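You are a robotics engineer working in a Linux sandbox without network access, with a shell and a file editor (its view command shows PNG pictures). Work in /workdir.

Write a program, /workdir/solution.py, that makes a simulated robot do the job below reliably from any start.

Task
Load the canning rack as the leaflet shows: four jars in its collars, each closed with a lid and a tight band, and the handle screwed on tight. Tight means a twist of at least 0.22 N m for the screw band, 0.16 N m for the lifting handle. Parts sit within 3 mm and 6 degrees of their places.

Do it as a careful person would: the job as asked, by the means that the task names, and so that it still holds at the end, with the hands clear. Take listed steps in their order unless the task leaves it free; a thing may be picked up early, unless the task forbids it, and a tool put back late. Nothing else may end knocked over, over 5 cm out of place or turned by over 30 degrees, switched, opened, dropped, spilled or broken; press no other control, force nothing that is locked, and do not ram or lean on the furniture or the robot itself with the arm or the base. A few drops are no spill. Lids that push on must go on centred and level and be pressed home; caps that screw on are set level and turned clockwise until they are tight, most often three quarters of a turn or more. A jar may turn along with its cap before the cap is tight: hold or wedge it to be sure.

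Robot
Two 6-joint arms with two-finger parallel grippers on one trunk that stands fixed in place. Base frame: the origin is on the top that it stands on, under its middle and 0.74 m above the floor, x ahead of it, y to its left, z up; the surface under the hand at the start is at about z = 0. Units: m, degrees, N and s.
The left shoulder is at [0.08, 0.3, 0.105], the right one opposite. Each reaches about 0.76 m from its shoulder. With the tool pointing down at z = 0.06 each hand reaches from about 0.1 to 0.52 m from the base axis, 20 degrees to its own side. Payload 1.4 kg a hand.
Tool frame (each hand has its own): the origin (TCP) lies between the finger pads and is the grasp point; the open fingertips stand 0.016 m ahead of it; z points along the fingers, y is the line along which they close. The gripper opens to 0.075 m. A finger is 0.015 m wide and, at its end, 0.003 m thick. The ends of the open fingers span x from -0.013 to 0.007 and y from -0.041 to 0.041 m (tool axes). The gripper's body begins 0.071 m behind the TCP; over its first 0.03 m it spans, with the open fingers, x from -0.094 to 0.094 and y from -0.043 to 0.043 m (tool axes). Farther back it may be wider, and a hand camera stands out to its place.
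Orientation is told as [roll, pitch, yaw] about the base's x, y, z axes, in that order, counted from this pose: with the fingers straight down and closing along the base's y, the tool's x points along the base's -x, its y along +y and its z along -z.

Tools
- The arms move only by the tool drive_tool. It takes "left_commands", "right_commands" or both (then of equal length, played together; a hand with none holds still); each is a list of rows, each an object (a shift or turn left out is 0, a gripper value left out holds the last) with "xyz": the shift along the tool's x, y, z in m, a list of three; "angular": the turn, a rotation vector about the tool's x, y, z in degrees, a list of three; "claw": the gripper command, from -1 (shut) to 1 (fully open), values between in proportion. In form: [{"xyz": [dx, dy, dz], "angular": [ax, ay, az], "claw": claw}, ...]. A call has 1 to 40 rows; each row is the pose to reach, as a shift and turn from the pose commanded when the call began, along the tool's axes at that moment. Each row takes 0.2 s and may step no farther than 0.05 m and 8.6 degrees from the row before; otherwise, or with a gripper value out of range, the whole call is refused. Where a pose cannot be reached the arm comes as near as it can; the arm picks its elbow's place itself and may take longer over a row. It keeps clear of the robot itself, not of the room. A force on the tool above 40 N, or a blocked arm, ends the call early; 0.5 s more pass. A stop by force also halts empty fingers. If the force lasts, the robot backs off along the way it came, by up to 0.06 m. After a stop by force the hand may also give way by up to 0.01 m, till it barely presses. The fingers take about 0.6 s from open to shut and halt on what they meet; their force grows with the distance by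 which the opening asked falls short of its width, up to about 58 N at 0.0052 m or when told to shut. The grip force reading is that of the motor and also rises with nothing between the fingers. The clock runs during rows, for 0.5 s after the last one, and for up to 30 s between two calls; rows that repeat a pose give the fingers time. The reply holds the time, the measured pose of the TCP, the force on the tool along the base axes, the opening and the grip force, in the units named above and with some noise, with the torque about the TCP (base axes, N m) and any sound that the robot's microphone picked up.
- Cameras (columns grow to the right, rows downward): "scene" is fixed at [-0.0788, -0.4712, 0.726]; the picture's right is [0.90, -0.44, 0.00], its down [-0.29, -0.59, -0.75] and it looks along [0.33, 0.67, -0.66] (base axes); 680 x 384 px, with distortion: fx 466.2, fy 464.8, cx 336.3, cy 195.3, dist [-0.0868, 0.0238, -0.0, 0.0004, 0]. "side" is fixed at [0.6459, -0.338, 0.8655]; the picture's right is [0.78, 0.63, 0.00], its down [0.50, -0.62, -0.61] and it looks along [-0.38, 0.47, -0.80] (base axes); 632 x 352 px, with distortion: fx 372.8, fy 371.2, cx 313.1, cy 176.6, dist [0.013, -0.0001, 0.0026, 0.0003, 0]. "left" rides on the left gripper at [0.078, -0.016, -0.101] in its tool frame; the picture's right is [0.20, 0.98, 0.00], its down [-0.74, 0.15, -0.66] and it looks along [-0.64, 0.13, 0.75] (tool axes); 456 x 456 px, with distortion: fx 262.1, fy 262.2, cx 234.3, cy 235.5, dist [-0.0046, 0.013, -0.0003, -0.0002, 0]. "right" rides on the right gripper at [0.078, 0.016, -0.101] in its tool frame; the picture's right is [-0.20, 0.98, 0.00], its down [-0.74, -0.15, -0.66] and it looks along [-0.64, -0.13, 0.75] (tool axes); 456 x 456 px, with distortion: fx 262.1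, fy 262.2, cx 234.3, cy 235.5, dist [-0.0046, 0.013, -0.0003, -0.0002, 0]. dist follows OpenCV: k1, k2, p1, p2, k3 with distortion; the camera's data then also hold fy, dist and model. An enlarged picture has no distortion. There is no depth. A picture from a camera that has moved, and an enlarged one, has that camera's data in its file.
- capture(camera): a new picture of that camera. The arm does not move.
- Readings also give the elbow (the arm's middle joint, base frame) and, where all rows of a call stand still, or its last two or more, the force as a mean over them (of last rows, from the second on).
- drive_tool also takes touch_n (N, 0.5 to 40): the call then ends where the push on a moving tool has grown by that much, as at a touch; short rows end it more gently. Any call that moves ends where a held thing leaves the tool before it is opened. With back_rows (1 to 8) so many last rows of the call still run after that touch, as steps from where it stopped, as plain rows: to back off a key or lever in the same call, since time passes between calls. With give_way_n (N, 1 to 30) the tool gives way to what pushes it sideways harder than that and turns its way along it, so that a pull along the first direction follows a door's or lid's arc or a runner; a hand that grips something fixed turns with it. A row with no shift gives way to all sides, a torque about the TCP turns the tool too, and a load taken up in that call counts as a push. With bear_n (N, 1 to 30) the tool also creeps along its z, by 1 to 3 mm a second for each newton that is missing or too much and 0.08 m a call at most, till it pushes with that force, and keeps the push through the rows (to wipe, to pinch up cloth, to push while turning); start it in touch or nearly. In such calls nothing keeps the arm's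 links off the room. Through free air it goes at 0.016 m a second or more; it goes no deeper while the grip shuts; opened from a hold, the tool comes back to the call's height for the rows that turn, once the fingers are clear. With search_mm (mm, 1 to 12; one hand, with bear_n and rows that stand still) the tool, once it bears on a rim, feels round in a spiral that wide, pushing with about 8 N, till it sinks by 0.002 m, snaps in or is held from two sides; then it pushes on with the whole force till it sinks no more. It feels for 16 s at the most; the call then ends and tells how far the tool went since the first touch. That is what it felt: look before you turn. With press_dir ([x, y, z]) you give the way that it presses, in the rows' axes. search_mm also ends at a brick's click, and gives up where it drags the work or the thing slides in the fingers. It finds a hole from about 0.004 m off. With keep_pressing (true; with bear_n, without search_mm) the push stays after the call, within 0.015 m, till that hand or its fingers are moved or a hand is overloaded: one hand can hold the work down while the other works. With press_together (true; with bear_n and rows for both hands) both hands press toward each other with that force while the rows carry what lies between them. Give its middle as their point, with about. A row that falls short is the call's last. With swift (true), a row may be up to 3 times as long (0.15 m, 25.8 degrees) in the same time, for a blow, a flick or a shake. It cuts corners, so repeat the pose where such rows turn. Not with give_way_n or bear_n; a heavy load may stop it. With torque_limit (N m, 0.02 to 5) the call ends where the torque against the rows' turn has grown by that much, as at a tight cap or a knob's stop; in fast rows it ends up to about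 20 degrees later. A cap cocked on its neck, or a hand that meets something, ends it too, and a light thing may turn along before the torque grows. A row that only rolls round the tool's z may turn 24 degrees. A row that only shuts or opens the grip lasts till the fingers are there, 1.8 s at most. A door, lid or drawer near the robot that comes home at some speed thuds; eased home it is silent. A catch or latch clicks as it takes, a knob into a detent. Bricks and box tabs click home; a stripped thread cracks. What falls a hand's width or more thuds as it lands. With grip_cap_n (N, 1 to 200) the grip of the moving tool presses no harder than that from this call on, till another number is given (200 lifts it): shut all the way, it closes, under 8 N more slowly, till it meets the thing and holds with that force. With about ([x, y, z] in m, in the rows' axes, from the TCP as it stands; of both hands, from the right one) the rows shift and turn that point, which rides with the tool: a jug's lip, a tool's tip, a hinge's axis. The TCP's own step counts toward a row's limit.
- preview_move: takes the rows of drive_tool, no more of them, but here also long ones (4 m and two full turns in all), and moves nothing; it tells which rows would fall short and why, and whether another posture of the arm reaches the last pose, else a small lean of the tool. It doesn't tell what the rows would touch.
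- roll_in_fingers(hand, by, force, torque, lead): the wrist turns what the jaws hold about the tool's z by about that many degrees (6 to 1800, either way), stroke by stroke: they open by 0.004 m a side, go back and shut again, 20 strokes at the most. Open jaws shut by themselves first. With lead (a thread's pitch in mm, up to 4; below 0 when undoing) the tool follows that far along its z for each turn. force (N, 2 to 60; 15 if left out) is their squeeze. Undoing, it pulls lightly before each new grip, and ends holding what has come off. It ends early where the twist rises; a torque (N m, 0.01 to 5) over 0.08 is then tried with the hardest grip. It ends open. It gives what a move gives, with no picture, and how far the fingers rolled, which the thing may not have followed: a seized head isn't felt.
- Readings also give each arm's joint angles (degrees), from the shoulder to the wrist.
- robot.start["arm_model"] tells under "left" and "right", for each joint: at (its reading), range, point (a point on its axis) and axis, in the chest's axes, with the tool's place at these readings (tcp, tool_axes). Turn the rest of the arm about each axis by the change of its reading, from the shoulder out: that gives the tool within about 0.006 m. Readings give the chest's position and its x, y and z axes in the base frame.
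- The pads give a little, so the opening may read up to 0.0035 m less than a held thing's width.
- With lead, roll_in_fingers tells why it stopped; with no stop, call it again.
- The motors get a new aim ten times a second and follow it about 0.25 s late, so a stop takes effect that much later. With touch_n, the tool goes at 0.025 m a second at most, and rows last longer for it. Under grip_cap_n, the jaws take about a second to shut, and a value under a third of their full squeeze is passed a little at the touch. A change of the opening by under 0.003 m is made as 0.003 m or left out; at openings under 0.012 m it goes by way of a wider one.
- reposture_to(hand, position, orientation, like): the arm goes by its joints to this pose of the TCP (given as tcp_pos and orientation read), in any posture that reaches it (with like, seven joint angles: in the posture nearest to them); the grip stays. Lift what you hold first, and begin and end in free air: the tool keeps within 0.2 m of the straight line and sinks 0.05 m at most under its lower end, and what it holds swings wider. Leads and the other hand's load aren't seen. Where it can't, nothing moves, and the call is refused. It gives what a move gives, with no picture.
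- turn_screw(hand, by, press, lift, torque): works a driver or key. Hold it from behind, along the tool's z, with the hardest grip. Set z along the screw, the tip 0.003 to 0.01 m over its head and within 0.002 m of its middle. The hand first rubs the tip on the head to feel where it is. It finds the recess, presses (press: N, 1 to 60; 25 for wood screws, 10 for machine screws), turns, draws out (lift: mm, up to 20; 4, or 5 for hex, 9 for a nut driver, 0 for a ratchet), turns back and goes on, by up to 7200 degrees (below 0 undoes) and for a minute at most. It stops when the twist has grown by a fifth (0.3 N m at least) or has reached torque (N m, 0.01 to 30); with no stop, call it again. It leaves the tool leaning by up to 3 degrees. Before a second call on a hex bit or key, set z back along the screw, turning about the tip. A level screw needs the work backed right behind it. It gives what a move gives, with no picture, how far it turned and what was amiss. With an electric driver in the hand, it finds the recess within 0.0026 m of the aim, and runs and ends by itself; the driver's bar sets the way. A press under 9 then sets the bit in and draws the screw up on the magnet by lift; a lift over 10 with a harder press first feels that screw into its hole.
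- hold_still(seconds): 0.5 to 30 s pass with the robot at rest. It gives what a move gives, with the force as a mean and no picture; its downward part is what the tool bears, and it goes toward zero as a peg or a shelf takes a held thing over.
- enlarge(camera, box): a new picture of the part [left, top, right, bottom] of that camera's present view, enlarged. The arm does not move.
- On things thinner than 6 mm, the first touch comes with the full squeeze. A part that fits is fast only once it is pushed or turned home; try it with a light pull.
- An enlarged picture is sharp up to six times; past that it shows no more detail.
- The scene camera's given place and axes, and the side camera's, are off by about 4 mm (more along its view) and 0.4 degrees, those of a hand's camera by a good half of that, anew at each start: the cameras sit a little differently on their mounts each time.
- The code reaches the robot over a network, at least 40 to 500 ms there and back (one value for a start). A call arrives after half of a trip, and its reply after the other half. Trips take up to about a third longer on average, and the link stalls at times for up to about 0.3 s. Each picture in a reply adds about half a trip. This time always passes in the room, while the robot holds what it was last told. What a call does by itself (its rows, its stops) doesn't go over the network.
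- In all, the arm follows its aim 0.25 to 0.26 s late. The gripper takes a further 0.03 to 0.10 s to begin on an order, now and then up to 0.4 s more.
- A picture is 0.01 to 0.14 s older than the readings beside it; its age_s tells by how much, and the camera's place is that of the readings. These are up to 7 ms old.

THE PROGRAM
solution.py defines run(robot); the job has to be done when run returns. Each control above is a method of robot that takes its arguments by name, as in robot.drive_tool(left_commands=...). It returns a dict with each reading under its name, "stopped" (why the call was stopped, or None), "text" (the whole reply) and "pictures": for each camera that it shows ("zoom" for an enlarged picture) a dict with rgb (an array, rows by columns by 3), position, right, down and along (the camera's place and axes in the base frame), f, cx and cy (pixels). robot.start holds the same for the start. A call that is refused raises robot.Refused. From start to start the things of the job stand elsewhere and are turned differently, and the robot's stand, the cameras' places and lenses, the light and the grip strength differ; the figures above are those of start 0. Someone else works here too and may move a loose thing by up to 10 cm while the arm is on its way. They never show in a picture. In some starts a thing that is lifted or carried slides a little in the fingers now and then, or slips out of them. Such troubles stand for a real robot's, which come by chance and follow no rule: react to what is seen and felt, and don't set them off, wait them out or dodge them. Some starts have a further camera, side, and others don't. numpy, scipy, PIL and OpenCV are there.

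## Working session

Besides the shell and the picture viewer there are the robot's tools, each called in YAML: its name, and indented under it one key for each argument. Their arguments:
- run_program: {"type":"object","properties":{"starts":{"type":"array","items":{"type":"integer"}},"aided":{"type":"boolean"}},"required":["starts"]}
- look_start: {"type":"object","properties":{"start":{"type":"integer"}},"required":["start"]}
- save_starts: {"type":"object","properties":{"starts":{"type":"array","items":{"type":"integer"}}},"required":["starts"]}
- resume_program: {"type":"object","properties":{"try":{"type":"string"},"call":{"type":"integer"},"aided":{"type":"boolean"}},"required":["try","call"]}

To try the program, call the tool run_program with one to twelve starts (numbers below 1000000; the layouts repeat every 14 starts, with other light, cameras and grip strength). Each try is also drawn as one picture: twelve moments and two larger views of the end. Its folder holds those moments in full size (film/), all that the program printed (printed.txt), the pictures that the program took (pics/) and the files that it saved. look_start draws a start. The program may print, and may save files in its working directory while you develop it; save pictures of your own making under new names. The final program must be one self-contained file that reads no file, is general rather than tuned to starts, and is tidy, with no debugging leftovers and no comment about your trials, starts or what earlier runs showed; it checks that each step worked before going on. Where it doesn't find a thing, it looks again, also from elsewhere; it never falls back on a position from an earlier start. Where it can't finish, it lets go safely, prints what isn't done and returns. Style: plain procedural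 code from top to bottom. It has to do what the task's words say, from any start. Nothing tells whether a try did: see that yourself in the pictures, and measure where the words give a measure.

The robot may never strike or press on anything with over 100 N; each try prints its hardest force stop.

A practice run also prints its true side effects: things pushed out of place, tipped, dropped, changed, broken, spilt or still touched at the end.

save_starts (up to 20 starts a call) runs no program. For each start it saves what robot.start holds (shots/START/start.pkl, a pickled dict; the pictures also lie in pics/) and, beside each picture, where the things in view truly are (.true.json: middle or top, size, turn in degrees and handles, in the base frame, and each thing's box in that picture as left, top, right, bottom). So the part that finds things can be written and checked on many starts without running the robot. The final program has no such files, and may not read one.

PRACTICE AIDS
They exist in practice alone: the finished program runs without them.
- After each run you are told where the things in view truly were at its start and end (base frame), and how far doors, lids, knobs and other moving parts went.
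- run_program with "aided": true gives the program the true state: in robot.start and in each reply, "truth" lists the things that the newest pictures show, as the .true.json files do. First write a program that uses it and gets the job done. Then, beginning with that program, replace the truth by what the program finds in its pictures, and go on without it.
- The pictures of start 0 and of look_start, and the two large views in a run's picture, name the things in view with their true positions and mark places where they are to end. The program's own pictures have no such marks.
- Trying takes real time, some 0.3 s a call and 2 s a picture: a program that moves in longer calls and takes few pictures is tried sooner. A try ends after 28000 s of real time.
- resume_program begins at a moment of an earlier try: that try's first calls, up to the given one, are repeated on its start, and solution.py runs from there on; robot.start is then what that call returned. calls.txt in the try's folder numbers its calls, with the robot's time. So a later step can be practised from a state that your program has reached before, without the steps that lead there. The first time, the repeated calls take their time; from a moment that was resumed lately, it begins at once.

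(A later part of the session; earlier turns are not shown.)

run_program:
  starts: [14,15,16,17,18,19,20,21,22,24,26,27]
  aided: true

```text
start 14: the program ran to its end; ended at 2602 s after 1186 calls; force stops 1, the hardest at 56 N; side effects: none; picture: runs/040_start14/film.png
truly, at the start (base frame, m): canning rack middle [0.3, 0.2, 0.012], turned -90.0 degrees; currant jelly jar middle [0.072, 0.461, 0.032], turned -176.0 degrees; sealing lid middle [0.221, 0.529, 0.026], turned -92.0 degrees; currant jelly jar middle [0.366, 0.544, 0.032], turned 24.0 degrees; sealing lid middle [0.218, 0.445, 0.026], turned -92.0 degrees; currant jelly jar middle [0.303, 0.015, 0.032], turned -83.0 degrees; sealing lid middle [0.28, -0.097, 0.026], turned -90.0 degrees; currant jelly jar middle [0.383, -0.093, 0.032], turned -93.0 degrees; sealing lid middle [0.28, -0.181, 0.026], turned -90.0 degrees; lifting handle middle [0.474, 0.146, 0.012], turned 7.0 degrees; screw band middle [0.435, 0.324, 0.007], turned 177.0 degrees; screw band middle [0.171, 0.342, 0.007], turned 177.0 degrees; screw band middle [0.103, 0.089, 0.007], turned 105.0 degrees; screw band middle [0.538, -0.026, 0.007], turned 17.0 degrees; enamel canning pot middle [0.585, -0.3, 0.083], turned -90.0 degrees; canning leaflet middle [0.62, 0.317, 0.133], turned -84.0 degrees
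truly, at the end (base frame, m): canning rack middle [0.299, 0.196, 0.012], turned -88.0 degrees; currant jelly jar middle [0.344, 0.244, 0.036], turned 71.0 degrees; sealing lid middle [0.179, 0.038, 0.064], turned 143.0 degrees; currant jelly jar middle [0.345, 0.151, 0.036], turned -105.0 degrees; sealing lid middle [0.344, 0.243, 0.068], turned -147.0 degrees; currant jelly jar middle [0.254, 0.148, 0.036], turned -69.0 degrees; sealing lid middle [0.345, 0.151, 0.068], turned 22.0 degrees; currant jelly jar middle [0.179, 0.039, 0.032], turned 113.0 degrees; lifting handle middle [0.474, 0.146, 0.012], turned 7.0 degrees; screw band middle [0.435, 0.324, 0.007], turned 177.0 degrees; screw band middle [0.171, 0.342, 0.007], turned 177.0 degrees; screw band middle [0.103, 0.089, 0.007], turned 105.0 degrees; screw band middle [0.538, -0.026, 0.007], turned 17.0 degrees; lid stand middle [0.22, 0.487, 0.012], turned -92.0 degrees; lid stand middle [0.28, -0.139, 0.012], turned -90.0 degrees; canning leaflet middle [0.62, 0.317, 0.133], turned -84.0 degrees
EXC KeyboardInterrupt('too long')

start 15: the program ran to its end; ended at 1154 s after 679 calls; force stops 0; side effects: none; picture: runs/040_start15/film.png
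truly, at the start (base frame, m): canning rack middle [0.297, 0.204, 0.012], turned -90.0 degrees; currant jelly jar middle [0.152, 0.36, 0.032], turned -1.0 degrees; sealing lid middle [0.134, 0.548, 0.026], turned -56.0 degrees; currant jelly jar middle [0.39, 0.492, 0.032], turned 164.0 degrees; sealing lid middle [0.181, 0.478, 0.026], turned -56.0 degrees; currant jelly jar middle [0.146, -0.17, 0.032], turned -65.0 degrees; sealing lid middle [0.353, 0.002, 0.026], turned -92.0 degrees; currant jelly jar middle [0.122, 0.14, 0.032], turned -29.0 degrees; sealing lid middle [0.35, -0.082, 0.026], turned -92.0 degrees; lifting handle middle [0.42, -0.265, 0.012], turned -64.0 degrees; screw band middle [0.399, 0.36, 0.007], turned -80.0 degrees; screw band middle [0.47, 0.179, 0.007], turned -17.0 degrees; screw band middle [0.181, 0.009, 0.007], turned 22.0 degrees; screw band middle [0.367, -0.195, 0.007], turned -83.0 degrees; enamel canning pot middle [0.589, -0.309, 0.083], turned -89.0 degrees; canning leaflet middle [0.637, 0.185, 0.133], turned -90.0 degrees
truly, at the end (base frame, m): canning rack middle [0.297, 0.198, 0.012], turned -92.0 degrees; currant jelly jar middle [0.252, 0.245, 0.036], turned 71.0 degrees; sealing lid middle [0.252, 0.245, 0.067], turned 8.0 degrees; currant jelly jar middle [0.344, 0.242, 0.036], turned -141.0 degrees; sealing lid middle [0.344, 0.242, 0.067], turned 35.0 degrees; currant jelly jar middle [0.342, 0.151, 0.036], turned 74.0 degrees; sealing lid middle [0.25, 0.155, 0.067], turned 16.0 degrees; currant jelly jar middle [0.249, 0.154, 0.036], turned 152.0 degrees; sealing lid middle [0.342, 0.151, 0.067], turned 3.0 degrees; lifting handle middle [0.297, 0.198, 0.067], turned -9.0 degrees; screw band middle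 [0.344, 0.242, 0.064], turned -102.0 degrees; screw band middle [0.252, 0.245, 0.064], turned 139.0 degrees; screw band middle [0.342, 0.151, 0.064], turned 148.0 degrees; screw band middle [0.249, 0.154, 0.064], turned 59.0 degrees; lid stand middle [0.158, 0.513, 0.012], turned -56.0 degrees; lid stand middle [0.352, -0.04, 0.012], turned -92.0 degrees
The rack is loaded: four jars with lids and tight bands, and the handle is tight.

start 16: the program ran to its end; ended at 1377 s after 665 calls; force stops 0; side effects: none; picture: runs/040_start16/film.png
truly, at the start (base frame, m): canning rack middle [0.191, -0.145, 0.012], turned -167.0 degrees; currant jelly jar middle [0.104, 0.011, 0.032], turned -24.0 degrees; sealing lid middle [0.25, 0.094, 0.026], turned -88.0 degrees; currant jelly jar middle [0.361, 0.169, 0.032], turned 163.0 degrees; sealing lid middle [0.252, 0.01, 0.026], turned -88.0 degrees; currant jelly jar middle [0.339, -0.217, 0.032], turned 105.0 degrees; sealing lid middle [0.281, -0.464, 0.026], turned -79.0 degrees; currant jelly jar middle [0.132, -0.449, 0.032], turned 130.0 degrees; sealing lid middle [0.298, -0.547, 0.026], turned -79.0 degrees; lifting handle middle [0.337, -0.157, 0.012], turned -110.0 degrees; screw band middle [0.442, -0.103, 0.007], turned -102.0 degrees; screw band middle [0.452, 0.056, 0.007], turned -34.0 degrees; screw band middle [0.345, -0.348, 0.007], turned 8.0 degrees; screw band middle [0.461, -0.503, 0.007], turned 36.0 degrees; handle stand middle [0.44, -0.365, 0.011], turned -90.0 degrees; stoneware crock middle [0.585, 0.3, 0.076], turned -90.0 degrees
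truly, at the end (base frame, m): canning rack middle [0.19, -0.147, 0.012], turned -168.0 degrees; currant jelly jar middle [0.245, -0.182, 0.036], turned 178.0 degrees; sealing lid middle [0.135, -0.112, 0.067], turned 120.0 degrees; currant jelly jar middle [0.135, -0.111, 0.036], turned 3.0 degrees; sealing lid middle [0.226, -0.092, 0.067], turned 92.0 degrees; currant jelly jar middle [0.154, -0.202, 0.036], turned 168.0 degrees; sealing lid middle [0.154, -0.201, 0.067], turned 51.0 degrees; currant jelly jar middle [0.226, -0.092, 0.036], turned 56.0 degrees; sealing lid middle [0.246, -0.183, 0.067], turned 167.0 degrees; lifting handle middle [0.19, -0.147, 0.067], turned -113.0 degrees; screw band middle [0.226, -0.092, 0.064], turned -99.0 degrees; screw band middle [0.135, -0.111, 0.064], turned -50.0 degrees; screw band middle [0.245, -0.182, 0.064], turned 124.0 degrees; screw band middle [0.154, -0.202, 0.064], turned -18.0 degrees; lid stand middle [0.289, -0.505, 0.012], turned -79.0 degrees; lid stand middle [0.251, 0.052, 0.012], turned -88.0 degrees
The rack is loaded: four jars with lids and tight bands, and the handle is tight.

start 17: the program ran to its end; ended at 1471 s after 686 calls; force stops 0; side effects: none; picture: runs/040_start17/film.png
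truly, at the start (base frame, m): canning rack middle [0.252, 0.244, 0.012], turned -99.0 degrees; currant jelly jar middle [0.379, 0.49, 0.032], turned 96.0 degrees; sealing lid middle [0.298, 0.616, 0.026], turned -100.0 degrees; currant jelly jar middle [0.433, 0.371, 0.032], turned 42.0 degrees; sealing lid middle [0.284, 0.534, 0.026], turned -100.0 degrees; currant jelly jar middle [0.251, 0.07, 0.032], turned -21.0 degrees; sealing lid middle [0.289, -0.037, 0.026], turned -102.0 degrees; currant jelly jar middle [0.416, -0.001, 0.032], turned 117.0 degrees; sealing lid middle [0.272, -0.119, 0.026], turned -102.0 degrees; lifting handle middle [0.471, 0.271, 0.012], turned 113.0 degrees; screw band middle [0.47, 0.543, 0.007], turned -98.0 degrees; screw band middle [0.266, 0.442, 0.007], turned -2.0 degrees; screw band middle [0.145, 0.022, 0.007], turned -173.0 degrees; screw band middle [0.35, -0.217, 0.007], turned -132.0 degrees; lid stand middle [0.291, 0.575, 0.012], turned -100.0 degrees; enamel canning pot middle [0.585, -0.25, 0.083], turned -90.0 degrees
truly, at the end (base frame, m): canning rack middle [0.252, 0.236, 0.012], turned -101.0 degrees; currant jelly jar middle [0.289, 0.182, 0.036], turned 133.0 degrees; sealing lid middle [0.288, 0.183, 0.067], turned -66.0 degrees; currant jelly jar middle [0.216, 0.289, 0.036], turned 166.0 degrees; sealing lid middle [0.216, 0.29, 0.067], turned 20.0 degrees; currant jelly jar middle [0.307, 0.272, 0.036], turned -177.0 degrees; sealing lid middle [0.198, 0.2, 0.067], turned 14.0 degrees; currant jelly jar middle [0.198, 0.201, 0.036], turned 64.0 degrees; sealing lid middle [0.307, 0.272, 0.067], turned 2.0 degrees; lifting handle middle [0.252, 0.236, 0.067], turned -60.0 degrees; screw band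 middle [0.307, 0.272, 0.064], turned -119.0 degrees; screw band middle [0.216, 0.289, 0.064], turned 33.0 degrees; screw band middle [0.198, 0.201, 0.064], turned -56.0 degrees; screw band middle [0.289, 0.182, 0.064], turned 5.0 degrees; lid stand middle [0.28, -0.078, 0.012], turned -102.0 degrees; lid stand middle [0.291, 0.575, 0.012], turned -100.0 degrees
The rack is loaded: four jars with lids and tight bands, and the handle is tight.

start 18: the program ran to its end; ended at 1476 s after 721 calls; force stops 0; side effects: none; picture: runs/040_start18/film.png
truly, at the start (base frame, m): canning rack middle [0.328, 0.231, 0.012], turned -4.0 degrees; currant jelly jar middle [0.124, 0.168, 0.032], turned 58.0 degrees; sealing lid middle [0.3, 0.453, 0.026], turned -98.0 degrees; currant jelly jar middle [0.183, 0.374, 0.032], turned 57.0 degrees; sealing lid middle [0.288, 0.37, 0.026], turned -98.0 degrees; currant jelly jar middle [0.083, -0.061, 0.032], turned 176.0 degrees; sealing lid middle [0.273, -0.08, 0.026], turned -115.0 degrees; currant jelly jar middle [0.398, -0.165, 0.032], turned 87.0 degrees; sealing lid middle [0.238, -0.157, 0.026], turned -115.0 degrees; lifting handle middle [0.146, -0.182, 0.012], turned 178.0 degrees; screw band middle [0.07, 0.466, 0.007], turned -37.0 degrees; screw band middle [0.421, 0.467, 0.007], turned 97.0 degrees; screw band middle [0.207, 0.044, 0.007], turned -105.0 degrees; screw band middle [0.55, -0.085, 0.007], turned 163.0 degrees; lid stand middle [0.294, 0.412, 0.012], turned -98.0 degrees; enamel canning pot middle [0.585, -0.3, 0.083], turned -90.0 degrees
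truly, at the end (base frame, m): canning rack middle [0.328, 0.227, 0.012], turned -5.0 degrees; currant jelly jar middle [0.285, 0.276, 0.036], turned -96.0 degrees; sealing lid middle [0.379, 0.269, 0.067], turned -41.0 degrees; currant jelly jar middle [0.278, 0.185, 0.036], turned 18.0 degrees; sealing lid middle [0.285, 0.275, 0.067], turned 53.0 degrees; currant jelly jar middle [0.37, 0.177, 0.036], turned -103.0 degrees; sealing lid middle [0.278, 0.185, 0.067], turned 115.0 degrees; currant jelly jar middle [0.378, 0.269, 0.036], turned -89.0 degrees; sealing lid middle [0.37, 0.178, 0.067], turned 158.0 degrees; lifting handle middle [0.328, 0.227, 0.067], turned -6.0 degrees; screw band middle [0.285, 0.276, 0.064], turned -69.0 degrees; screw band middle [0.278, 0.185, 0.064], turned 0.0 degrees; screw band middle [0.37, 0.177, 0.064], turned -50.0 degrees; screw band middle [0.378, 0.269, 0.064], turned -63.0 degrees; lid stand middle [0.294, 0.412, 0.012], turned -98.0 degrees; lid stand middle [0.256, -0.119, 0.012], turned -115.0 degrees
The rack is loaded: four jars with lids and tight bands, and the handle is tight.

start 19: the program ran to its end; ended at 1523 s after 823 calls; force stops 0; side effects: none; picture: runs/040_start19/film.png
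truly, at the start (base frame, m): canning rack middle [0.175, -0.079, 0.012], turned 25.0 degrees; currant jelly jar middle [0.062, 0.083, 0.032], turned -6.0 degrees; sealing lid middle [0.165, 0.169, 0.026], turned -105.0 degrees; currant jelly jar middle [0.357, 0.127, 0.032], turned 105.0 degrees; sealing lid middle [0.143, 0.088, 0.026], turned -105.0 degrees; currant jelly jar middle [0.238, -0.282, 0.032], turned 121.0 degrees; sealing lid middle [0.275, -0.368, 0.026], turned -90.0 degrees; currant jelly jar middle [0.341, -0.156, 0.032], turned 92.0 degrees; sealing lid middle [0.275, -0.452, 0.026], turned -90.0 degrees; lifting handle middle [0.388, -0.289, 0.017], turned 32.0 degrees; screw band middle [0.467, 0.02, 0.007], turned -21.0 degrees; screw band middle [0.431, 0.214, 0.007], turned -93.0 degrees; screw band middle [0.362, -0.478, 0.007], turned 34.0 degrees; screw band middle [0.139, -0.419, 0.007], turned -26.0 degrees; handle stand middle [0.378, -0.251, 0.011], turned -104.0 degrees; lid stand middle [0.275, -0.41, 0.012], turned -90.0 degrees
truly, at the end (base frame, m): canning rack middle [0.178, -0.081, 0.012], turned 24.0 degrees; currant jelly jar middle [0.117, -0.058, 0.036], turned -10.0 degrees; sealing lid middle [0.202, -0.02, 0.067], turned 0.0 degrees; currant jelly jar middle [0.202, -0.021, 0.036], turned -136.0 degrees; sealing lid middle [0.238, -0.105, 0.067], turned 89.0 degrees; currant jelly jar middle [0.154, -0.143, 0.036], turned -27.0 degrees; sealing lid middle [0.155, -0.143, 0.068], turned 144.0 degrees; currant jelly jar middle [0.239, -0.105, 0.036], turned -70.0 degrees; sealing lid middle [0.117, -0.058, 0.068], turned -16.0 degrees; lifting handle middle [0.178, -0.081, 0.067], turned -62.0 degrees; screw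 band middle [0.117, -0.058, 0.064], turned -8.0 degrees; screw band middle [0.202, -0.021, 0.064], turned -118.0 degrees; screw band middle [0.239, -0.105, 0.064], turned -67.0 degrees; screw band middle [0.154, -0.143, 0.066], turned -144.0 degrees; lid stand middle [0.275, -0.41, 0.012], turned -90.0 degrees; lid stand middle [0.154, 0.128, 0.012], turned -105.0 degrees
The rack is loaded: four jars with lids and tight bands, and the handle is tight.

start 20: the program ran to its end; ended at 1410 s after 731 calls; force stops 0; side effects: none; picture: runs/040_start20/film.png
truly, at the start (base frame, m): canning rack middle [0.347, 0.112, 0.012], turned -89.0 degrees; currant jelly jar middle [0.203, 0.251, 0.032], turned 93.0 degrees; sealing lid middle [0.247, 0.426, 0.026], turned -80.0 degrees; currant jelly jar middle [0.122, 0.082, 0.032], turned 41.0 degrees; sealing lid middle [0.261, 0.343, 0.026], turned -80.0 degrees; currant jelly jar middle [0.139, -0.058, 0.032], turned -115.0 degrees; sealing lid middle [0.278, -0.165, 0.026], turned -102.0 degrees; currant jelly jar middle [0.215, 0.038, 0.032], turned -93.0 degrees; sealing lid middle [0.261, -0.247, 0.026], turned -102.0 degrees; lifting handle middle [0.457, -0.243, 0.012], turned -3.0 degrees; screw band middle [0.16, 0.548, 0.007], turned -120.0 degrees; screw band middle [0.352, 0.347, 0.007], turned 60.0 degrees; screw band middle [0.403, -0.163, 0.007], turned -52.0 degrees; screw band middle [0.065, -0.166, 0.007], turned 0.0 degrees; lid stand middle [0.27, -0.206, 0.012], turned -102.0 degrees; handle stand middle [0.44, -0.065, 0.011], turned -90.0 degrees
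truly, at the end (base frame, m): canning rack middle [0.345, 0.108, 0.012], turned -90.0 degrees; currant jelly jar middle [0.392, 0.153, 0.036], turned -169.0 degrees; sealing lid middle [0.39, 0.061, 0.067], turned -77.0 degrees; currant jelly jar middle [0.3, 0.153, 0.036], turned -113.0 degrees; sealing lid middle [0.299, 0.154, 0.067], turned 38.0 degrees; currant jelly jar middle [0.299, 0.061, 0.036], turned 46.0 degrees; sealing lid middle [0.391, 0.153, 0.067], turned -70.0 degrees; currant jelly jar middle [0.391, 0.061, 0.036], turned -29.0 degrees; sealing lid middle [0.299, 0.062, 0.067], turned 19.0 degrees; lifting handle middle [0.345, 0.108, 0.067], turned -36.0 degrees; screw band middle [0.391, 0.061, 0.064], turned 112.0 degrees; screw band middle [0.3, 0.153, 0.064], turned 85.0 degrees; screw band middle [0.299, 0.061, 0.064], turned 14.0 degrees; screw band middle [0.392, 0.153, 0.064], turned 5.0 degrees; lid stand middle [0.254, 0.384, 0.012], turned -80.0 degrees; lid stand middle [0.27, -0.206, 0.012], turned -102.0 degrees
The rack is loaded: four jars with lids and tight bands, and the handle is tight.

start 21: the program ran to its end; ended at 1230 s after 675 calls; force stops 0; side effects: none; picture: runs/040_start21/film.png
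truly, at the start (base frame, m): canning rack middle [0.315, 0.121, 0.012], turned -91.0 degrees; currant jelly jar middle [0.3, 0.281, 0.032], turned -11.0 degrees; sealing lid middle [0.267, 0.481, 0.026], turned -85.0 degrees; currant jelly jar middle [0.391, 0.355, 0.032], turned 49.0 degrees; sealing lid middle [0.274, 0.397, 0.026], turned -85.0 degrees; currant jelly jar middle [0.133, 0.189, 0.032], turned 107.0 degrees; sealing lid middle [0.316, -0.213, 0.026], turned -113.0 degrees; currant jelly jar middle [0.46, 0.023, 0.032], turned -144.0 degrees; sealing lid middle [0.283, -0.291, 0.026], turned -113.0 degrees; lifting handle middle [0.179, -0.195, 0.012], turned -137.0 degrees; screw band middle [0.382, 0.471, 0.007], turned -113.0 degrees; screw band middle [0.172, 0.313, 0.007], turned 96.0 degrees; screw band middle [0.346, -0.058, 0.007], turned -89.0 degrees; screw band middle [0.46, -0.152, 0.007], turned -4.0 degrees; lid stand middle [0.299, -0.252, 0.012], turned -113.0 degrees; enamel canning pot middle [0.585, -0.4, 0.083], turned -90.0 degrees
truly, at the end (base frame, m): canning rack middle [0.313, 0.118, 0.012], turned -92.0 degrees; currant jelly jar middle [0.36, 0.161, 0.036], turned 79.0 degrees; sealing lid middle [0.36, 0.16, 0.067], turned 23.0 degrees; currant jelly jar middle [0.265, 0.074, 0.036], turned -103.0 degrees; sealing lid middle [0.268, 0.165, 0.067], turned 29.0 degrees; currant jelly jar middle [0.268, 0.165, 0.036], turned -60.0 degrees; sealing lid middle [0.265, 0.075, 0.067], turned -135.0 degrees; currant jelly jar middle [0.358, 0.069, 0.036], turned 94.0 degrees; sealing lid middle [0.358, 0.07, 0.067], turned 126.0 degrees; lifting handle middle [0.313, 0.118, 0.067], turned -57.0 degrees; screw band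 middle [0.36, 0.161, 0.064], turned -152.0 degrees; screw band middle [0.268, 0.165, 0.064], turned 86.0 degrees; screw band middle [0.358, 0.069, 0.064], turned 69.0 degrees; screw band middle [0.265, 0.074, 0.064], turned 125.0 degrees; lid stand middle [0.27, 0.439, 0.012], turned -85.0 degrees; lid stand middle [0.299, -0.252, 0.012], turned -113.0 degrees
The rack is loaded: four jars with lids and tight bands, and the handle is tight.

start 22: the program ran to its end; ended at 1265 s after 692 calls; force stops 2, the hardest at 52 N; side effects: none; picture: runs/040_start22/film.png
truly, at the start (base frame, m): canning rack middle [0.234, 0.078, 0.012], turned -111.0 degrees; currant jelly jar middle [0.414, 0.221, 0.032], turned -172.0 degrees; sealing lid middle [0.287, 0.495, 0.026], turned -108.0 degrees; currant jelly jar middle [0.164, 0.241, 0.032], turned 177.0 degrees; sealing lid middle [0.261, 0.415, 0.026], turned -108.0 degrees; currant jelly jar middle [0.154, -0.176, 0.032], turned 20.0 degrees; sealing lid middle [0.257, -0.099, 0.026], turned -89.0 degrees; currant jelly jar middle [0.466, 0.064, 0.032], turned -70.0 degrees; sealing lid middle [0.259, -0.183, 0.026], turned -89.0 degrees; lifting handle middle [0.37, -0.17, 0.012], turned 60.0 degrees; screw band middle [0.271, 0.281, 0.007], turned -109.0 degrees; screw band middle [0.358, 0.329, 0.007], turned -5.0 degrees; screw band middle [0.498, -0.209, 0.007], turned 125.0 degrees; screw band middle [0.35, -0.235, 0.007], turned 131.0 degrees; enamel canning pot middle [0.585, -0.4, 0.083], turned -90.0 degrees; lid stand middle [0.274, 0.455, 0.012], turned -108.0 degrees
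truly, at the end (base frame, m): canning rack middle [0.23, 0.073, 0.012], turned -112.0 degrees; currant jelly jar middle [0.291, 0.098, 0.036], turned 116.0 degrees; sealing lid middle [0.291, 0.097, 0.067], turned -16.0 degrees; currant jelly jar middle [0.205, 0.133, 0.036], turned -130.0 degrees; sealing lid middle [0.206, 0.133, 0.067], turned -10.0 degrees; currant jelly jar middle [0.256, 0.012, 0.036], turned 132.0 degrees; sealing lid middle [0.171, 0.049, 0.067], turned 116.0 degrees; currant jelly jar middle [0.171, 0.048, 0.036], turned 115.0 degrees; sealing lid middle [0.256, 0.013, 0.067], turned 78.0 degrees; lifting handle middle [0.23, 0.073, 0.067], turned -128.0 degrees; screw band middle [0.291, 0.098, 0.064], turned -70.0 degrees; screw band middle [0.205, 0.133, 0.064], turned 18.0 degrees; screw band middle [0.256, 0.012, 0.064], turned -114.0 degrees; screw band middle [0.171, 0.048, 0.064], turned -128.0 degrees; lid stand middle [0.274, 0.455, 0.012], turned -108.0 degrees; lid stand middle [0.258, -0.141, 0.012], turned -89.0 degrees
The rack is loaded: four jars with lids and tight bands, and the handle is tight.

start 24: the program ran to its end; ended at 928 s after 566 calls; force stops 0; side effects: none; picture: runs/040_start24/film.png
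truly, at the start (base frame, m): canning rack middle [0.246, -0.21, 0.012], turned -154.0 degrees; currant jelly jar middle [0.448, -0.111, 0.032], turned -121.0 degrees; sealing lid middle [0.323, 0.091, 0.026], turned -112.0 degrees; currant jelly jar middle [0.167, 0.043, 0.032], turned 127.0 degrees; sealing lid middle [0.292, 0.013, 0.026], turned -112.0 degrees; currant jelly jar middle [0.308, -0.469, 0.032], turned 15.0 degrees; sealing lid middle [0.294, -0.571, 0.026], turned -95.0 degrees; currant jelly jar middle [0.205, -0.776, 0.032], turned 83.0 degrees; sealing lid middle [0.286, -0.654, 0.026], turned -95.0 degrees; lifting handle middle [0.283, -0.756, 0.012], turned -111.0 degrees; screw band middle [0.076, -0.121, 0.007], turned -116.0 degrees; screw band middle [0.433, -0.312, 0.007], turned -27.0 degrees; screw band middle [0.131, -0.555, 0.007], turned 111.0 degrees; screw band middle [0.521, -0.59, 0.007], turned 15.0 degrees; handle stand middle [0.44, -0.465, 0.011], turned -90.0 degrees; stoneware crock middle [0.585, 0.2, 0.076], turned -90.0 degrees
truly, at the end (base frame, m): canning rack middle [0.246, -0.21, 0.012], turned -154.0 degrees; currant jelly jar middle [0.267, -0.149, 0.036], turned 153.0 degrees; sealing lid middle [0.323, 0.091, 0.026], turned -112.0 degrees; currant jelly jar middle [0.226, -0.27, 0.036], turned 147.0 degrees; sealing lid middle [0.292, 0.013, 0.026], turned -112.0 degrees; currant jelly jar middle [0.184, -0.188, 0.036], turned 94.0 degrees; sealing lid middle [0.294, -0.571, 0.026], turned -95.0 degrees; currant jelly jar middle [0.307, -0.23, 0.036], turned -77.0 degrees; sealing lid middle [0.286, -0.654, 0.026], turned -95.0 degrees; lifting handle middle [0.283, -0.756, 0.012], turned -111.0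 degrees; screw band middle [0.076, -0.121, 0.007], turned -116.0 degrees; screw band middle [0.433, -0.312, 0.007], turned -27.0 degrees; screw band middle [0.131, -0.555, 0.007], turned 111.0 degrees; screw band middle [0.521, -0.59, 0.007], turned 15.0 degrees; lid stand middle [0.29, -0.612, 0.012], turned -95.0 degrees; lid stand middle [0.307, 0.052, 0.012], turned -112.0 degrees
Not finished, as no further jar was found. Still to be fitted: jar, lid, lid, lid, lid, band, band, band, band, handle.

start 26: the program ran to its end; ended at 1395 s after 772 calls; force stops 0; side effects: none; picture: runs/040_start26/film.png
truly, at the start (base frame, m): canning rack middle [0.166, 0.121, 0.012], turned -164.0 degrees; currant jelly jar middle [0.475, 0.425, 0.032], turned 6.0 degrees; sealing lid middle [0.209, 0.377, 0.026], turned -75.0 degrees; currant jelly jar middle [0.336, 0.058, 0.032], turned 158.0 degrees; sealing lid middle [0.23, 0.296, 0.026], turned -75.0 degrees; currant jelly jar middle [0.308, -0.054, 0.032], turned -125.0 degrees; sealing lid middle [0.284, -0.186, 0.026], turned -85.0 degrees; currant jelly jar middle [0.118, -0.077, 0.032], turned -108.0 degrees; sealing lid middle [0.291, -0.27, 0.026], turned -85.0 degrees; lifting handle middle [0.396, -0.3, 0.012], turned -19.0 degrees; screw band middle [0.447, 0.254, 0.007], turned 0.0 degrees; screw band middle [0.335, 0.319, 0.007], turned -93.0 degrees; screw band middle [0.42, 0.096, 0.007], turned -102.0 degrees; screw band middle [0.201, -0.17, 0.007], turned 169.0 degrees; lid stand middle [0.287, -0.228, 0.012], turned -85.0 degrees; lid stand middle [0.219, 0.337, 0.012], turned -75.0 degrees
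truly, at the end (base frame, m): canning rack middle [0.163, 0.118, 0.012], turned -165.0 degrees; currant jelly jar middle [0.13, 0.063, 0.036], turned -169.0 degrees; sealing lid middle [0.106, 0.152, 0.067], turned -126.0 degrees; currant jelly jar middle [0.219, 0.085, 0.036], turned -43.0 degrees; sealing lid middle [0.194, 0.174, 0.067], turned -30.0 degrees; currant jelly jar middle [0.107, 0.151, 0.036], turned 172.0 degrees; sealing lid middle [0.219, 0.086, 0.067], turned 30.0 degrees; currant jelly jar middle [0.194, 0.174, 0.036], turned -76.0 degrees; sealing lid middle [0.13, 0.063, 0.067], turned 67.0 degrees; lifting handle middle [0.163, 0.118, 0.067], turned -126.0 degrees; screw band middle [0.107, 0.151, 0.064], turned 136.0 degrees; screw band middle [0.194, 0.174, 0.064], turned -133.0 degrees; screw band middle [0.219, 0.085, 0.064], turned 35.0 degrees; screw band middle [0.13, 0.063, 0.064], turned -166.0 degrees; lid stand middle [0.219, 0.337, 0.012], turned -75.0 degrees; lid stand middle [0.287, -0.228, 0.012], turned -85.0 degrees
The rack is loaded: four jars with lids and tight bands, and the handle is tight.

start 27: the program ran to its end; ended at 1235 s after 692 calls; force stops 0; side effects: none; picture: runs/040_start27/film.png
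truly, at the start (base frame, m): canning rack middle [0.286, 0.028, 0.012], turned -83.0 degrees; currant jelly jar middle [0.399, 0.19, 0.032], turned 34.0 degrees; sealing lid middle [0.32, 0.37, 0.026], turned -61.0 degrees; currant jelly jar middle [0.333, -0.175, 0.032], turned -171.0 degrees; sealing lid middle [0.36, 0.296, 0.026], turned -61.0 degrees; currant jelly jar middle [0.31, -0.47, 0.032], turned 0.0 degrees; sealing lid middle [0.253, -0.304, 0.026], turned -90.0 degrees; currant jelly jar middle [0.437, 0.07, 0.032], turned 55.0 degrees; sealing lid middle [0.253, -0.388, 0.026], turned -90.0 degrees; lifting handle middle [0.343, -0.305, 0.013], turned -106.0 degrees; screw band middle [0.517, 0.264, 0.007], turned -177.0 degrees; screw band middle [0.138, 0.141, 0.007], turned 13.0 degrees; screw band middle [0.099, -0.13, 0.007], turned 6.0 degrees; screw band middle [0.452, -0.055, 0.007], turned -61.0 degrees; lid stand middle [0.34, 0.333, 0.012], turned -61.0 degrees; handle stand middle [0.44, -0.165, 0.011], turned -90.0 degrees
truly, at the end (base frame, m): canning rack middle [0.287, 0.024, 0.012], turned -83.0 degrees; currant jelly jar middle [0.235, 0.065, 0.036], turned -159.0 degrees; sealing lid middle [0.327, 0.074, 0.067], turned 66.0 degrees; currant jelly jar middle [0.247, -0.026, 0.036], turned 45.0 degrees; sealing lid middle [0.235, 0.065, 0.067], turned 59.0 degrees; currant jelly jar middle [0.338, -0.017, 0.036], turned -34.0 degrees; sealing lid middle [0.338, -0.017, 0.067], turned -157.0 degrees; currant jelly jar middle [0.328, 0.074, 0.036], turned 29.0 degrees; sealing lid middle [0.247, -0.026, 0.067], turned 172.0 degrees; lifting handle middle [0.287, 0.024, 0.067], turned -129.0 degrees; screw band middle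 [0.235, 0.065, 0.064], turned 128.0 degrees; screw band middle [0.328, 0.074, 0.064], turned 170.0 degrees; screw band middle [0.247, -0.026, 0.064], turned 91.0 degrees; screw band middle [0.338, -0.017, 0.064], turned 38.0 degrees; lid stand middle [0.253, -0.346, 0.012], turned -90.0 degrees; lid stand middle [0.34, 0.333, 0.012], turned -61.0 degrees
The rack is loaded: four jars with lids and tight bands, and the handle is tight.
```

```bash
cd /workdir
grep -vE "^\[.*\] +(held|  part|fit \[)" runs/040_start24/log.txt | cut -c1-200 | sed -n '1,90p'
```

```text
[  64   87.3]   calibrated True [ 250.8 -207.1    0. ] 25.38353057948085
[  64   87.3]   frame [4.8 2.9 0. ] 0.0
[  71  120.4] CKPT 71 ['collar', 'collar', 'collar', 'collar']
[  71  120.4] errand jar [ 314.2 -464.9    0. ] r [ 314.2 -464.9   45. ] q [-32.  20.  99.  64.   2.   2.] lean 0 slot 1 cpu 6.2
[  76  134.3]   fit jar@[ 313.9 -465.7    0. ] sc 0.69 err [1.2 0.4 0. ] tilt 0 yaw 15.0 moved [ 0.5 -0.4  0. ]
[  79  141.0] pick_up True r [ 315.3 -466.7  132.4] q [-32.  19.  81.  83.   2.   2.] lean 0 F [0.6, 0.3, -3.0] M [0.0, 0.0, -0.02] w 0.0554 g 21.9
[  81  144.1]   track_rack [ 249.1 -208.6    0. ] [-1.7 -1.5]
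[  82  144.1]   fit collar@[ 188.6 -186.5    0. ] sc 0.62 moved [0.6 0.3 0. ]
[  84  146.0]     fit jar@[ 190.9 -184.2   89.3] sc 0.45 err [-0.9 -0.3 -1.7] tilt 1 yaw 90.0 moved [-0.1 -0.7 -0.5]
[  84  146.0]     fit jar@[ 193.2 -181.6   85.5] sc 0.29 err [ 1.5  2.4 -5.5] tilt 1 yaw 90.0 moved [ 0.7  0.7 -0.2]
[  84  146.0]     fit jar@[ 190.9 -184.2   89.2] sc 0.45 err [-0.8 -0.2 -1.8] tilt 1 yaw 90.0 moved [ 1.4  0.7 -0.5]
[  85  147.5]   lower to r [ 187.2 -187.3   49.5] q [ 40.  -8. 130.  62.   2.  -0.] lean 0
[  88  152.9]   left 0.1 r [ 188.5 -186.8   49.7] q [ 40.  -9. 130.  61.   2.  -0.] lean 1 F [-1.2, -0.1, 1.5] M [-0.07, -0.02, -0.04] w 0.055 g 23.2
[  91  155.8]     fit jar@[ 188.3 -187.     4. ] sc 0.53 err [-0.5 -1.9  0. ] tilt 0 yaw 94.0 moved [ 0.6 -0.4  0. ]
[  91  155.8]   sits True
[  91  155.8] put_in_slot True
[  91  155.8] CKPT 91 ['collar', 'jar', 'collar', 'collar']
[  91  155.8] errand jar [171.2  44.5   0. ] r [171.2  44.5  45. ] q [ 78.  24.  93.  66.   2. -73.] lean 0 slot 0 cpu 5.1
[  96  168.7]   fit jar@[170.4  43.9   0. ] sc 0.61 err [-1.3 -2.   0. ] tilt 0 yaw 127.0 moved [0.4 0.1 0. ]
[ 104  180.2]      STOP {} stopped in row 7 (right hand): the held thing left the tool; the commanded pose is now the measured one
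[ 104  180.2]   let_slip r [167.8  35.  135. ] q [ 78.  20.  78.  85.   2. -74.] lean 0 F [0.7, 2.4, -0.4] M [0.02, -0.05, 0.0] w 0.0441 g 0.0
[ 107  184.6] pick_up False r [145.8 -32.8 170.1] q [70. -1. 94. 74.  1. -1.] lean 15 F [1.4, 2.4, 2.6] M [-0.03, 0.0, 0.04] w 0.0748 g 0.1
[ 107  184.6] CKPT 107 ['collar', 'jar', 'collar', 'collar']
[ 107  184.6] stand_up fallen jar@[189.1  69.3  28. ] sc 0.43 ax [0.562, 0.827, 0.0] err [-2.6 -7.1  0. ] tilt 90 yaw 144.0
[ 115  205.2]     fit fallen jar@[186.9  74.7  28. ] sc 0.46 ax [0.584, 0.811, 0.0] err [-4.2 -2.3  0. ] tilt 90 yaw 144.0 moved [-0.2  0.   0. ]
[ 122  216.7]   pick_up True l [234.9 141.2 121.9] q [-12.   4. 116.  77.  33. -60.] lean 37 F [-2.1, 0.9, -2.3] M [0.04, -0.02, 0.02] w 0.0554 g 21.8
[ 122  216.7]   set_aside
[ 123  221.6]        STOP {} stopped in row 20 (left hand): the arm was blocked (forearm on something outside); the commanded pose is now the measured one
[ 123  221.6]     let_slip l [153.5  64.6 153.1] q [-62. -29. 125.  46.   7. -14.] lean 38 F [0.5, 2.5, -5.0] M [-0.04, 0.01, -0.01] w 0.0554 g 21.7
[ 126  224.4] CKPT 126 ['collar', 'jar', 'collar', 'collar']
[ 126  224.4] errand jar [53.8 92.4  0. ] r [54.6 92.4 44.9] q [79. 29. 88. 67. -8. 85.] lean 10 slot 0 cpu 4.3
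[ 132  243.0]   fit jar@[59.8 93.4  0. ] sc 0.32 err [ 2.  -5.5  0. ] tilt 180 yaw 132.0 moved [ 1.3 -2.3  0. ]
[ 141  255.5] pick_up True r [ 70.1  68.6 133.2] q [76. 23. 76. 85. -8. 82.] lean 10 F [-0.1, 1.0, -2.7] M [0.0, 0.03, -0.02] w 0.0554 g 22.5
[ 143  257.9]   track_rack [ 246.8 -208.2    0. ] [-3.9 -1.1]
[ 144  257.9]   fit collar@[ 268.9 -146.3    0. ] sc 0.56 moved [1.2 0.6 0. ]
[ 146  259.3]     fit jar@[229.4 -47.3  81.4] sc 0.24 ax [-0.049, -0.023, 0.999] err [ 2.1 -3.9  1.4] tilt 177 yaw 155.0 moved [ 0.9 -3.1 -0.1]
[ 146  259.3]     fit jar@[228.7 -46.9  82. ] sc 0.24 ax [-0.049, -0.023, 0.999] err [ 1.4 -3.6  1.9] tilt 177 yaw 155.0 moved [ 0.1 -2.7  2.4]
[ 146  259.3]     fit jar@[229.4 -47.3  81.4] sc 0.24 ax [-0.049, -0.023, 0.999] err [ 2.1 -3.9  1.4] tilt 177 yaw 155.0 moved [ 0.9 -3.1 -0.1]
[ 147  261.8]   lower to r [ 269.6 -145.8   48.9] q [ 36.  20. 101.  72.   2.   1.] lean 10
[ 153  269.0]   left 1.8 r [ 272.  -143.4   50.7] q [ 36.  20. 100.  72.   2.   1.] lean 9 F [-2.0, -2.6, -0.7] M [-0.03, 0.03, 0.01] w 0.0554 g 22.3
[ 156  272.0]     fit jar@[ 263.4 -149.3    4. ] sc 0.29 err [-7.4 -3.2  0. ] tilt 180 yaw 174.0 moved [0.5 0.1 0. ]
[ 156  272.0]   sits False
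[ 156  272.0] put_in_slot False
[ 156  272.0] CKPT 156 ['collar', 'jar', 'collar', 'collar']
[ 156  272.0] errand jar [ 263.4 -149.3    4. ] r [ 263.4 -149.3   49. ] q [ 36.  10. 112.  62.   2.   0.] lean 0 slot 2 cpu 4.3
[ 160  280.4]   fit jar@[ 267.2 -146.8    4. ] sc 0.28 err [-3.6 -0.7  0. ] tilt 180 yaw 174.0 moved [3.7 2.4 0. ]
[ 167  290.6] pick_up True r [ 268.  -145.9  133.1] q [36.  9. 94. 81.  2.  0.] lean 0 F [-0.3, -0.4, -2.4] M [-0.01, -0.03, 0.01] w 0.0556 g 22.2
[ 169  292.4]   track_rack [ 248. -208.    0.] [-2.8 -0.9]
[ 170  292.4]   fit collar@[ 228.  -268.1    0. ] sc 0.56 moved [0.7 1.3 0. ]
[ 172  294.2]     fit jar@[ 239.3 -268.    85.7] sc 0.19 err [ 7.4  1.1 -5.3] tilt 179 yaw 147.0 moved [ 3.6  0.  -3.3]
[ 172  294.2]     fit jar@[ 237.8 -268.5   88.6] sc 0.16 err [ 5.9  0.5 -2.4] tilt 179 yaw 147.0 moved [ 2.1 -0.5 -2.3]
[ 172  294.2]     fit jar@[ 235.4 -270.6   87.1] sc 0.10 err [ 3.5 -1.5 -3.9] tilt 179 yaw 147.0 moved [ 7.5 -1.2 -3.8]
[ 173  295.9]   lower to r [ 228.  -268.1   49. ] q [ 11.  -8. 130.  61.   2.   1.] lean 0
[ 178  302.5]   left 0.1 r [ 227.4 -267.5   49.1] q [ 11.  -8. 130.  61.   2.   2.] lean 0 F [2.2, 0.7, 1.3] M [-0.01, 0.1, -0.02] w 0.0556 g 22.5
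[ 181  305.4]     fit jar@[ 221.  -268.3    4. ] sc 0.23 err [-9.7 -1.2  0. ] tilt 180 yaw 147.0 moved [ 0.  -0.1  0. ]
[ 182  305.4]   sits False
[ 182  305.4] put_in_slot False
[ 182  305.4] CKPT 182 ['collar', 'jar', 'collar', 'collar']
[ 182  305.4] errand jar [ 214.7 -774.4    0. ] r [ 213.8 -774.3   44.9] q [-79.  49.  54.  76.  -7. 106.] lean 10 slot 3 cpu 3.5
[ 187  322.1]   fit jar@[ 215.6 -772.2    0. ] sc 0.60 err [5.8 0.9 0. ] tilt 0 yaw 83.0 moved [ 1.3 -0.6  0. ]
[ 193  331.9] pick_up True r [ 186.4 -709.2  132.5] q [-81.  31.  65.  85.  -7. 105.] lean 10 F [1.0, -1.1, -1.6] M [0.01, 0.06, -0.01] w 0.0554 g 20.6
[ 195  337.9]   track_rack [ 248. -208.    0.] [-2.8 -0.9]
[ 196  337.9]   fit collar@[ 311.4 -225.7    0. ] sc 0.24 moved [2.1 2.9 0. ]
[ 198  339.2]     fit jar@[ 339.3 -305.5   92. ] sc 0.50 ax [-0.05, 0.044, 0.998] err [-1.  2.  1.] tilt 4 yaw -135.0 moved [-1.3  0.5  2.2]
[ 198  339.2]     fit jar@[ 339.3 -305.4   92.1] sc 0.51 ax [-0.05, 0.044, 0.998] err [-1.1  2.1  1. ] tilt 4 yaw -135.0 moved [ 0.2 -0.7 -1.7]
[ 198  339.2]     fit jar@[ 339.3 -305.5   92.1] sc 0.50 ax [-0.05, 0.044, 0.998] err [-1.   2.   1.1] tilt 4 yaw -135.0 moved [ 0.2 -0.8  0.3]
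[ 199  342.0]   lower to r [ 311.5 -225.2   48.7] q [ 16.  21. 100.  72.   2.   1.] lean 10
[ 204  348.4]   left 0.8 r [ 310.6 -226.8   49.4] q [ 16.  21. 100.  72.   2.   1.] lean 10 F [-1.8, -0.8, 1.6] M [0.07, -0.08, -0.02] w 0.0554 g 21.2
[ 207  351.3]     fit jar@[ 310.1 -228.5    4. ] sc 0.51 err [-1.7 -1.4  0. ] tilt 0 yaw -77.0 moved [0.7 0.2 0. ]
[ 207  351.3]   sits True
[ 207  351.3] put_in_slot True
[ 207  351.3] CKPT 207 ['collar', 'jar', 'collar', 'jar']
[ 207  351.3] errand jar [ 451.8 -108.8    0. ] r [ 451.8 -108.8   45. ] q [ 31.  40.  69.  74.   2. -90.] lean 0 slot 0 cpu 2.8
[ 212  362.9]   fit jar@[ 451.  -106.9    0. ] sc 0.64 err [-1.7  1.2  0. ] tilt 0 yaw -121.0 moved [0.2 0.7 0. ]
[ 220  374.9] pick_up True r [ 379.9 -140.9  132.8] q [ 33.  21.  78.  84.   2. -88.] lean 0 F [3.1, 0.9, -0.3] M [-0.01, 0.0, 0.01] w 0.0554 g 22.0
[ 222  378.5]   track_rack [ 248.7 -208.2    0. ] [-2.1 -1.1]
[ 223  378.5]   fit collar@[ 271.9 -147.1    0. ] sc 0.67 moved [0.9 0.3 0. ]
[ 225  380.4]     fit jar@[ 270.1 -146.6   88.3] sc 0.44 err [-0.7  0.5 -1.7] tilt 0 yaw 153.0 moved [-0.3 -0.7  0.6]
[ 225  380.4]     fit jar@[ 271.5 -145.3   85.2] sc 0.31 err [ 0.7  1.8 -4.8] tilt 0 yaw 153.0 moved [-0.5 -0.6 -0.5]
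[ 225  380.4]     fit jar@[ 270.1 -146.6   88.3] sc 0.45 err [-0.6  0.5 -1.7] tilt 0 yaw 153.0 moved [ 1.4  0.5 -1.4]
[ 226  382.0]   lower to r [ 270.5 -147.6   50.4] q [ 35.  11. 110.  62.   2.   0.] lean 0
[ 232  389.6]   left -1.4 r [ 270.6 -146.9   49. ] q [ 35.  11. 110.  62.   2.   0.] lean 0 F [2.4, 1.8, 1.5] M [-0.03, 0.1, -0.01] w 0.0554 g 21.7
[ 235  392.5]     fit jar@[ 271.1 -147.6    4. ] sc 0.55 err [-0.7 -1.5  0. ] tilt 0 yaw 153.0 moved [ 0.2 -0.5  0. ]
[ 235  392.5]   sits True
[ 235  392.5] put_in_slot True
[ 235  392.5] SEARCH jar
[ 345  575.6] Traceback (most recent call last):
  File "solution.py", line 2174, in take_next_step
    try: _step(world)
         ~~~~~^^^^^^^
```

```bash
cd /workdir && for s in 14 15 16 17 18 19 20 21 22 24 26 27; do f=runs/040_start$s/log.txt; echo "== $s slips $(grep -c 'let_slip' $f) pickF $(grep -c 'pick_up False' $f) putF $(grep -c 'put_in_slot False' $f) aside $(grep -c 'set_aside' $f) rackagain $(grep -c find_rack_again $f) search $(grep -c SEARCH $f) feel $(grep -c feel_home $f) exc $(grep -c Error $f) wedges: $(grep -oE 'wedge [0-9] \[[^]]*\]' $f | sed 's/wedge //; s/0\././g; s/, / /g' | tr '\n' ' ')"; done
```

```text
== 14 slips 0 pickF 7 putF 4 aside 3 rackagain 15 search 7 feel 0 exc 2 wedges: 
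== 15 slips 0 pickF 0 putF 0 aside 1 rackagain 0 search 0 feel 0 exc 0 wedges: 3 [.24 .23 .15 .26] 4 [.18 .28 .2 .29] 4 [.26 .26 .17 .27] 4 [.26 .18 .28 .16] 
== 16 slips 0 pickF 0 putF 0 aside 0 rackagain 0 search 0 feel 0 exc 0 wedges: 4 [.32 .4 .34 .27] 4 [.3 .31 .25 .43] 4 [.25 .23 .18 .29] 4 [.35 .3 .35 .35] 
== 17 slips 0 pickF 0 putF 0 aside 2 rackagain 0 search 0 feel 0 exc 0 wedges: 4 [.28 .3 .25 .28] 4 [.32 .29 .31 .28] 4 [.32 .27 .3 .32] 4 [.24 .22 .27 .34] 
== 18 slips 0 pickF 1 putF 0 aside 2 rackagain 0 search 0 feel 0 exc 0 wedges: 4 [.26 .23 .21 .2] 4 [.25 .2 .21 .25] 4 [.23 .32 .21 .23] 4 [.18 .21 .3 .23] 
== 19 slips 0 pickF 1 putF 0 aside 1 rackagain 0 search 1 feel 0 exc 0 wedges: 4 [.26 .32 .32 .27] 4 [.32 .36 .27 .33] 3 [.04 .32 .28 .23] 4 [.18 .27 .25 .25] 
== 20 slips 0 pickF 0 putF 0 aside 1 rackagain 0 search 0 feel 0 exc 0 wedges: 4 [.24 .28 .29 .22] 4 [.27 .32 .24 .3] 4 [.23 .26 .31 .29] 4 [.23 .29 .22 .3] 
== 21 slips 0 pickF 0 putF 0 aside 0 rackagain 0 search 0 feel 0 exc 0 wedges: 4 [.33 .35 .24 .29] 4 [.3 .32 .24 .28] 4 [.34 .34 .26 .39] 4 [.3 .28 .27 .27] 
== 22 slips 0 pickF 2 putF 0 aside 0 rackagain 1 search 0 feel 0 exc 0 wedges: 4 [.36 .31 .37 .31] 4 [.27 .29 .34 .41] 4 [.32 .31 .29 .31] 4 [.28 .3 .26 .29] 
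== 24 slips 2 pickF 1 putF 2 aside 1 rackagain 0 search 3 feel 0 exc 6 wedges: 
== 26 slips 0 pickF 0 putF 0 aside 0 rackagain 0 search 0 feel 0 exc 2 wedges: 4 [.31 .32 .23 .22] 3 [.27 .21 .27 .13] 4 [.24 .23 .21 .19] 3 [.23 .24 .15 .28] 
== 27 slips 0 pickF 0 putF 0 aside 0 rackagain 0 search 0 feel 0 exc 0 wedges: 4 [.28 .28 .28 .26] 4 [.3 .23 .29 .25] 4 [.3 .3 .27 .3] 4 [.3 .23 .28 .22] 
```

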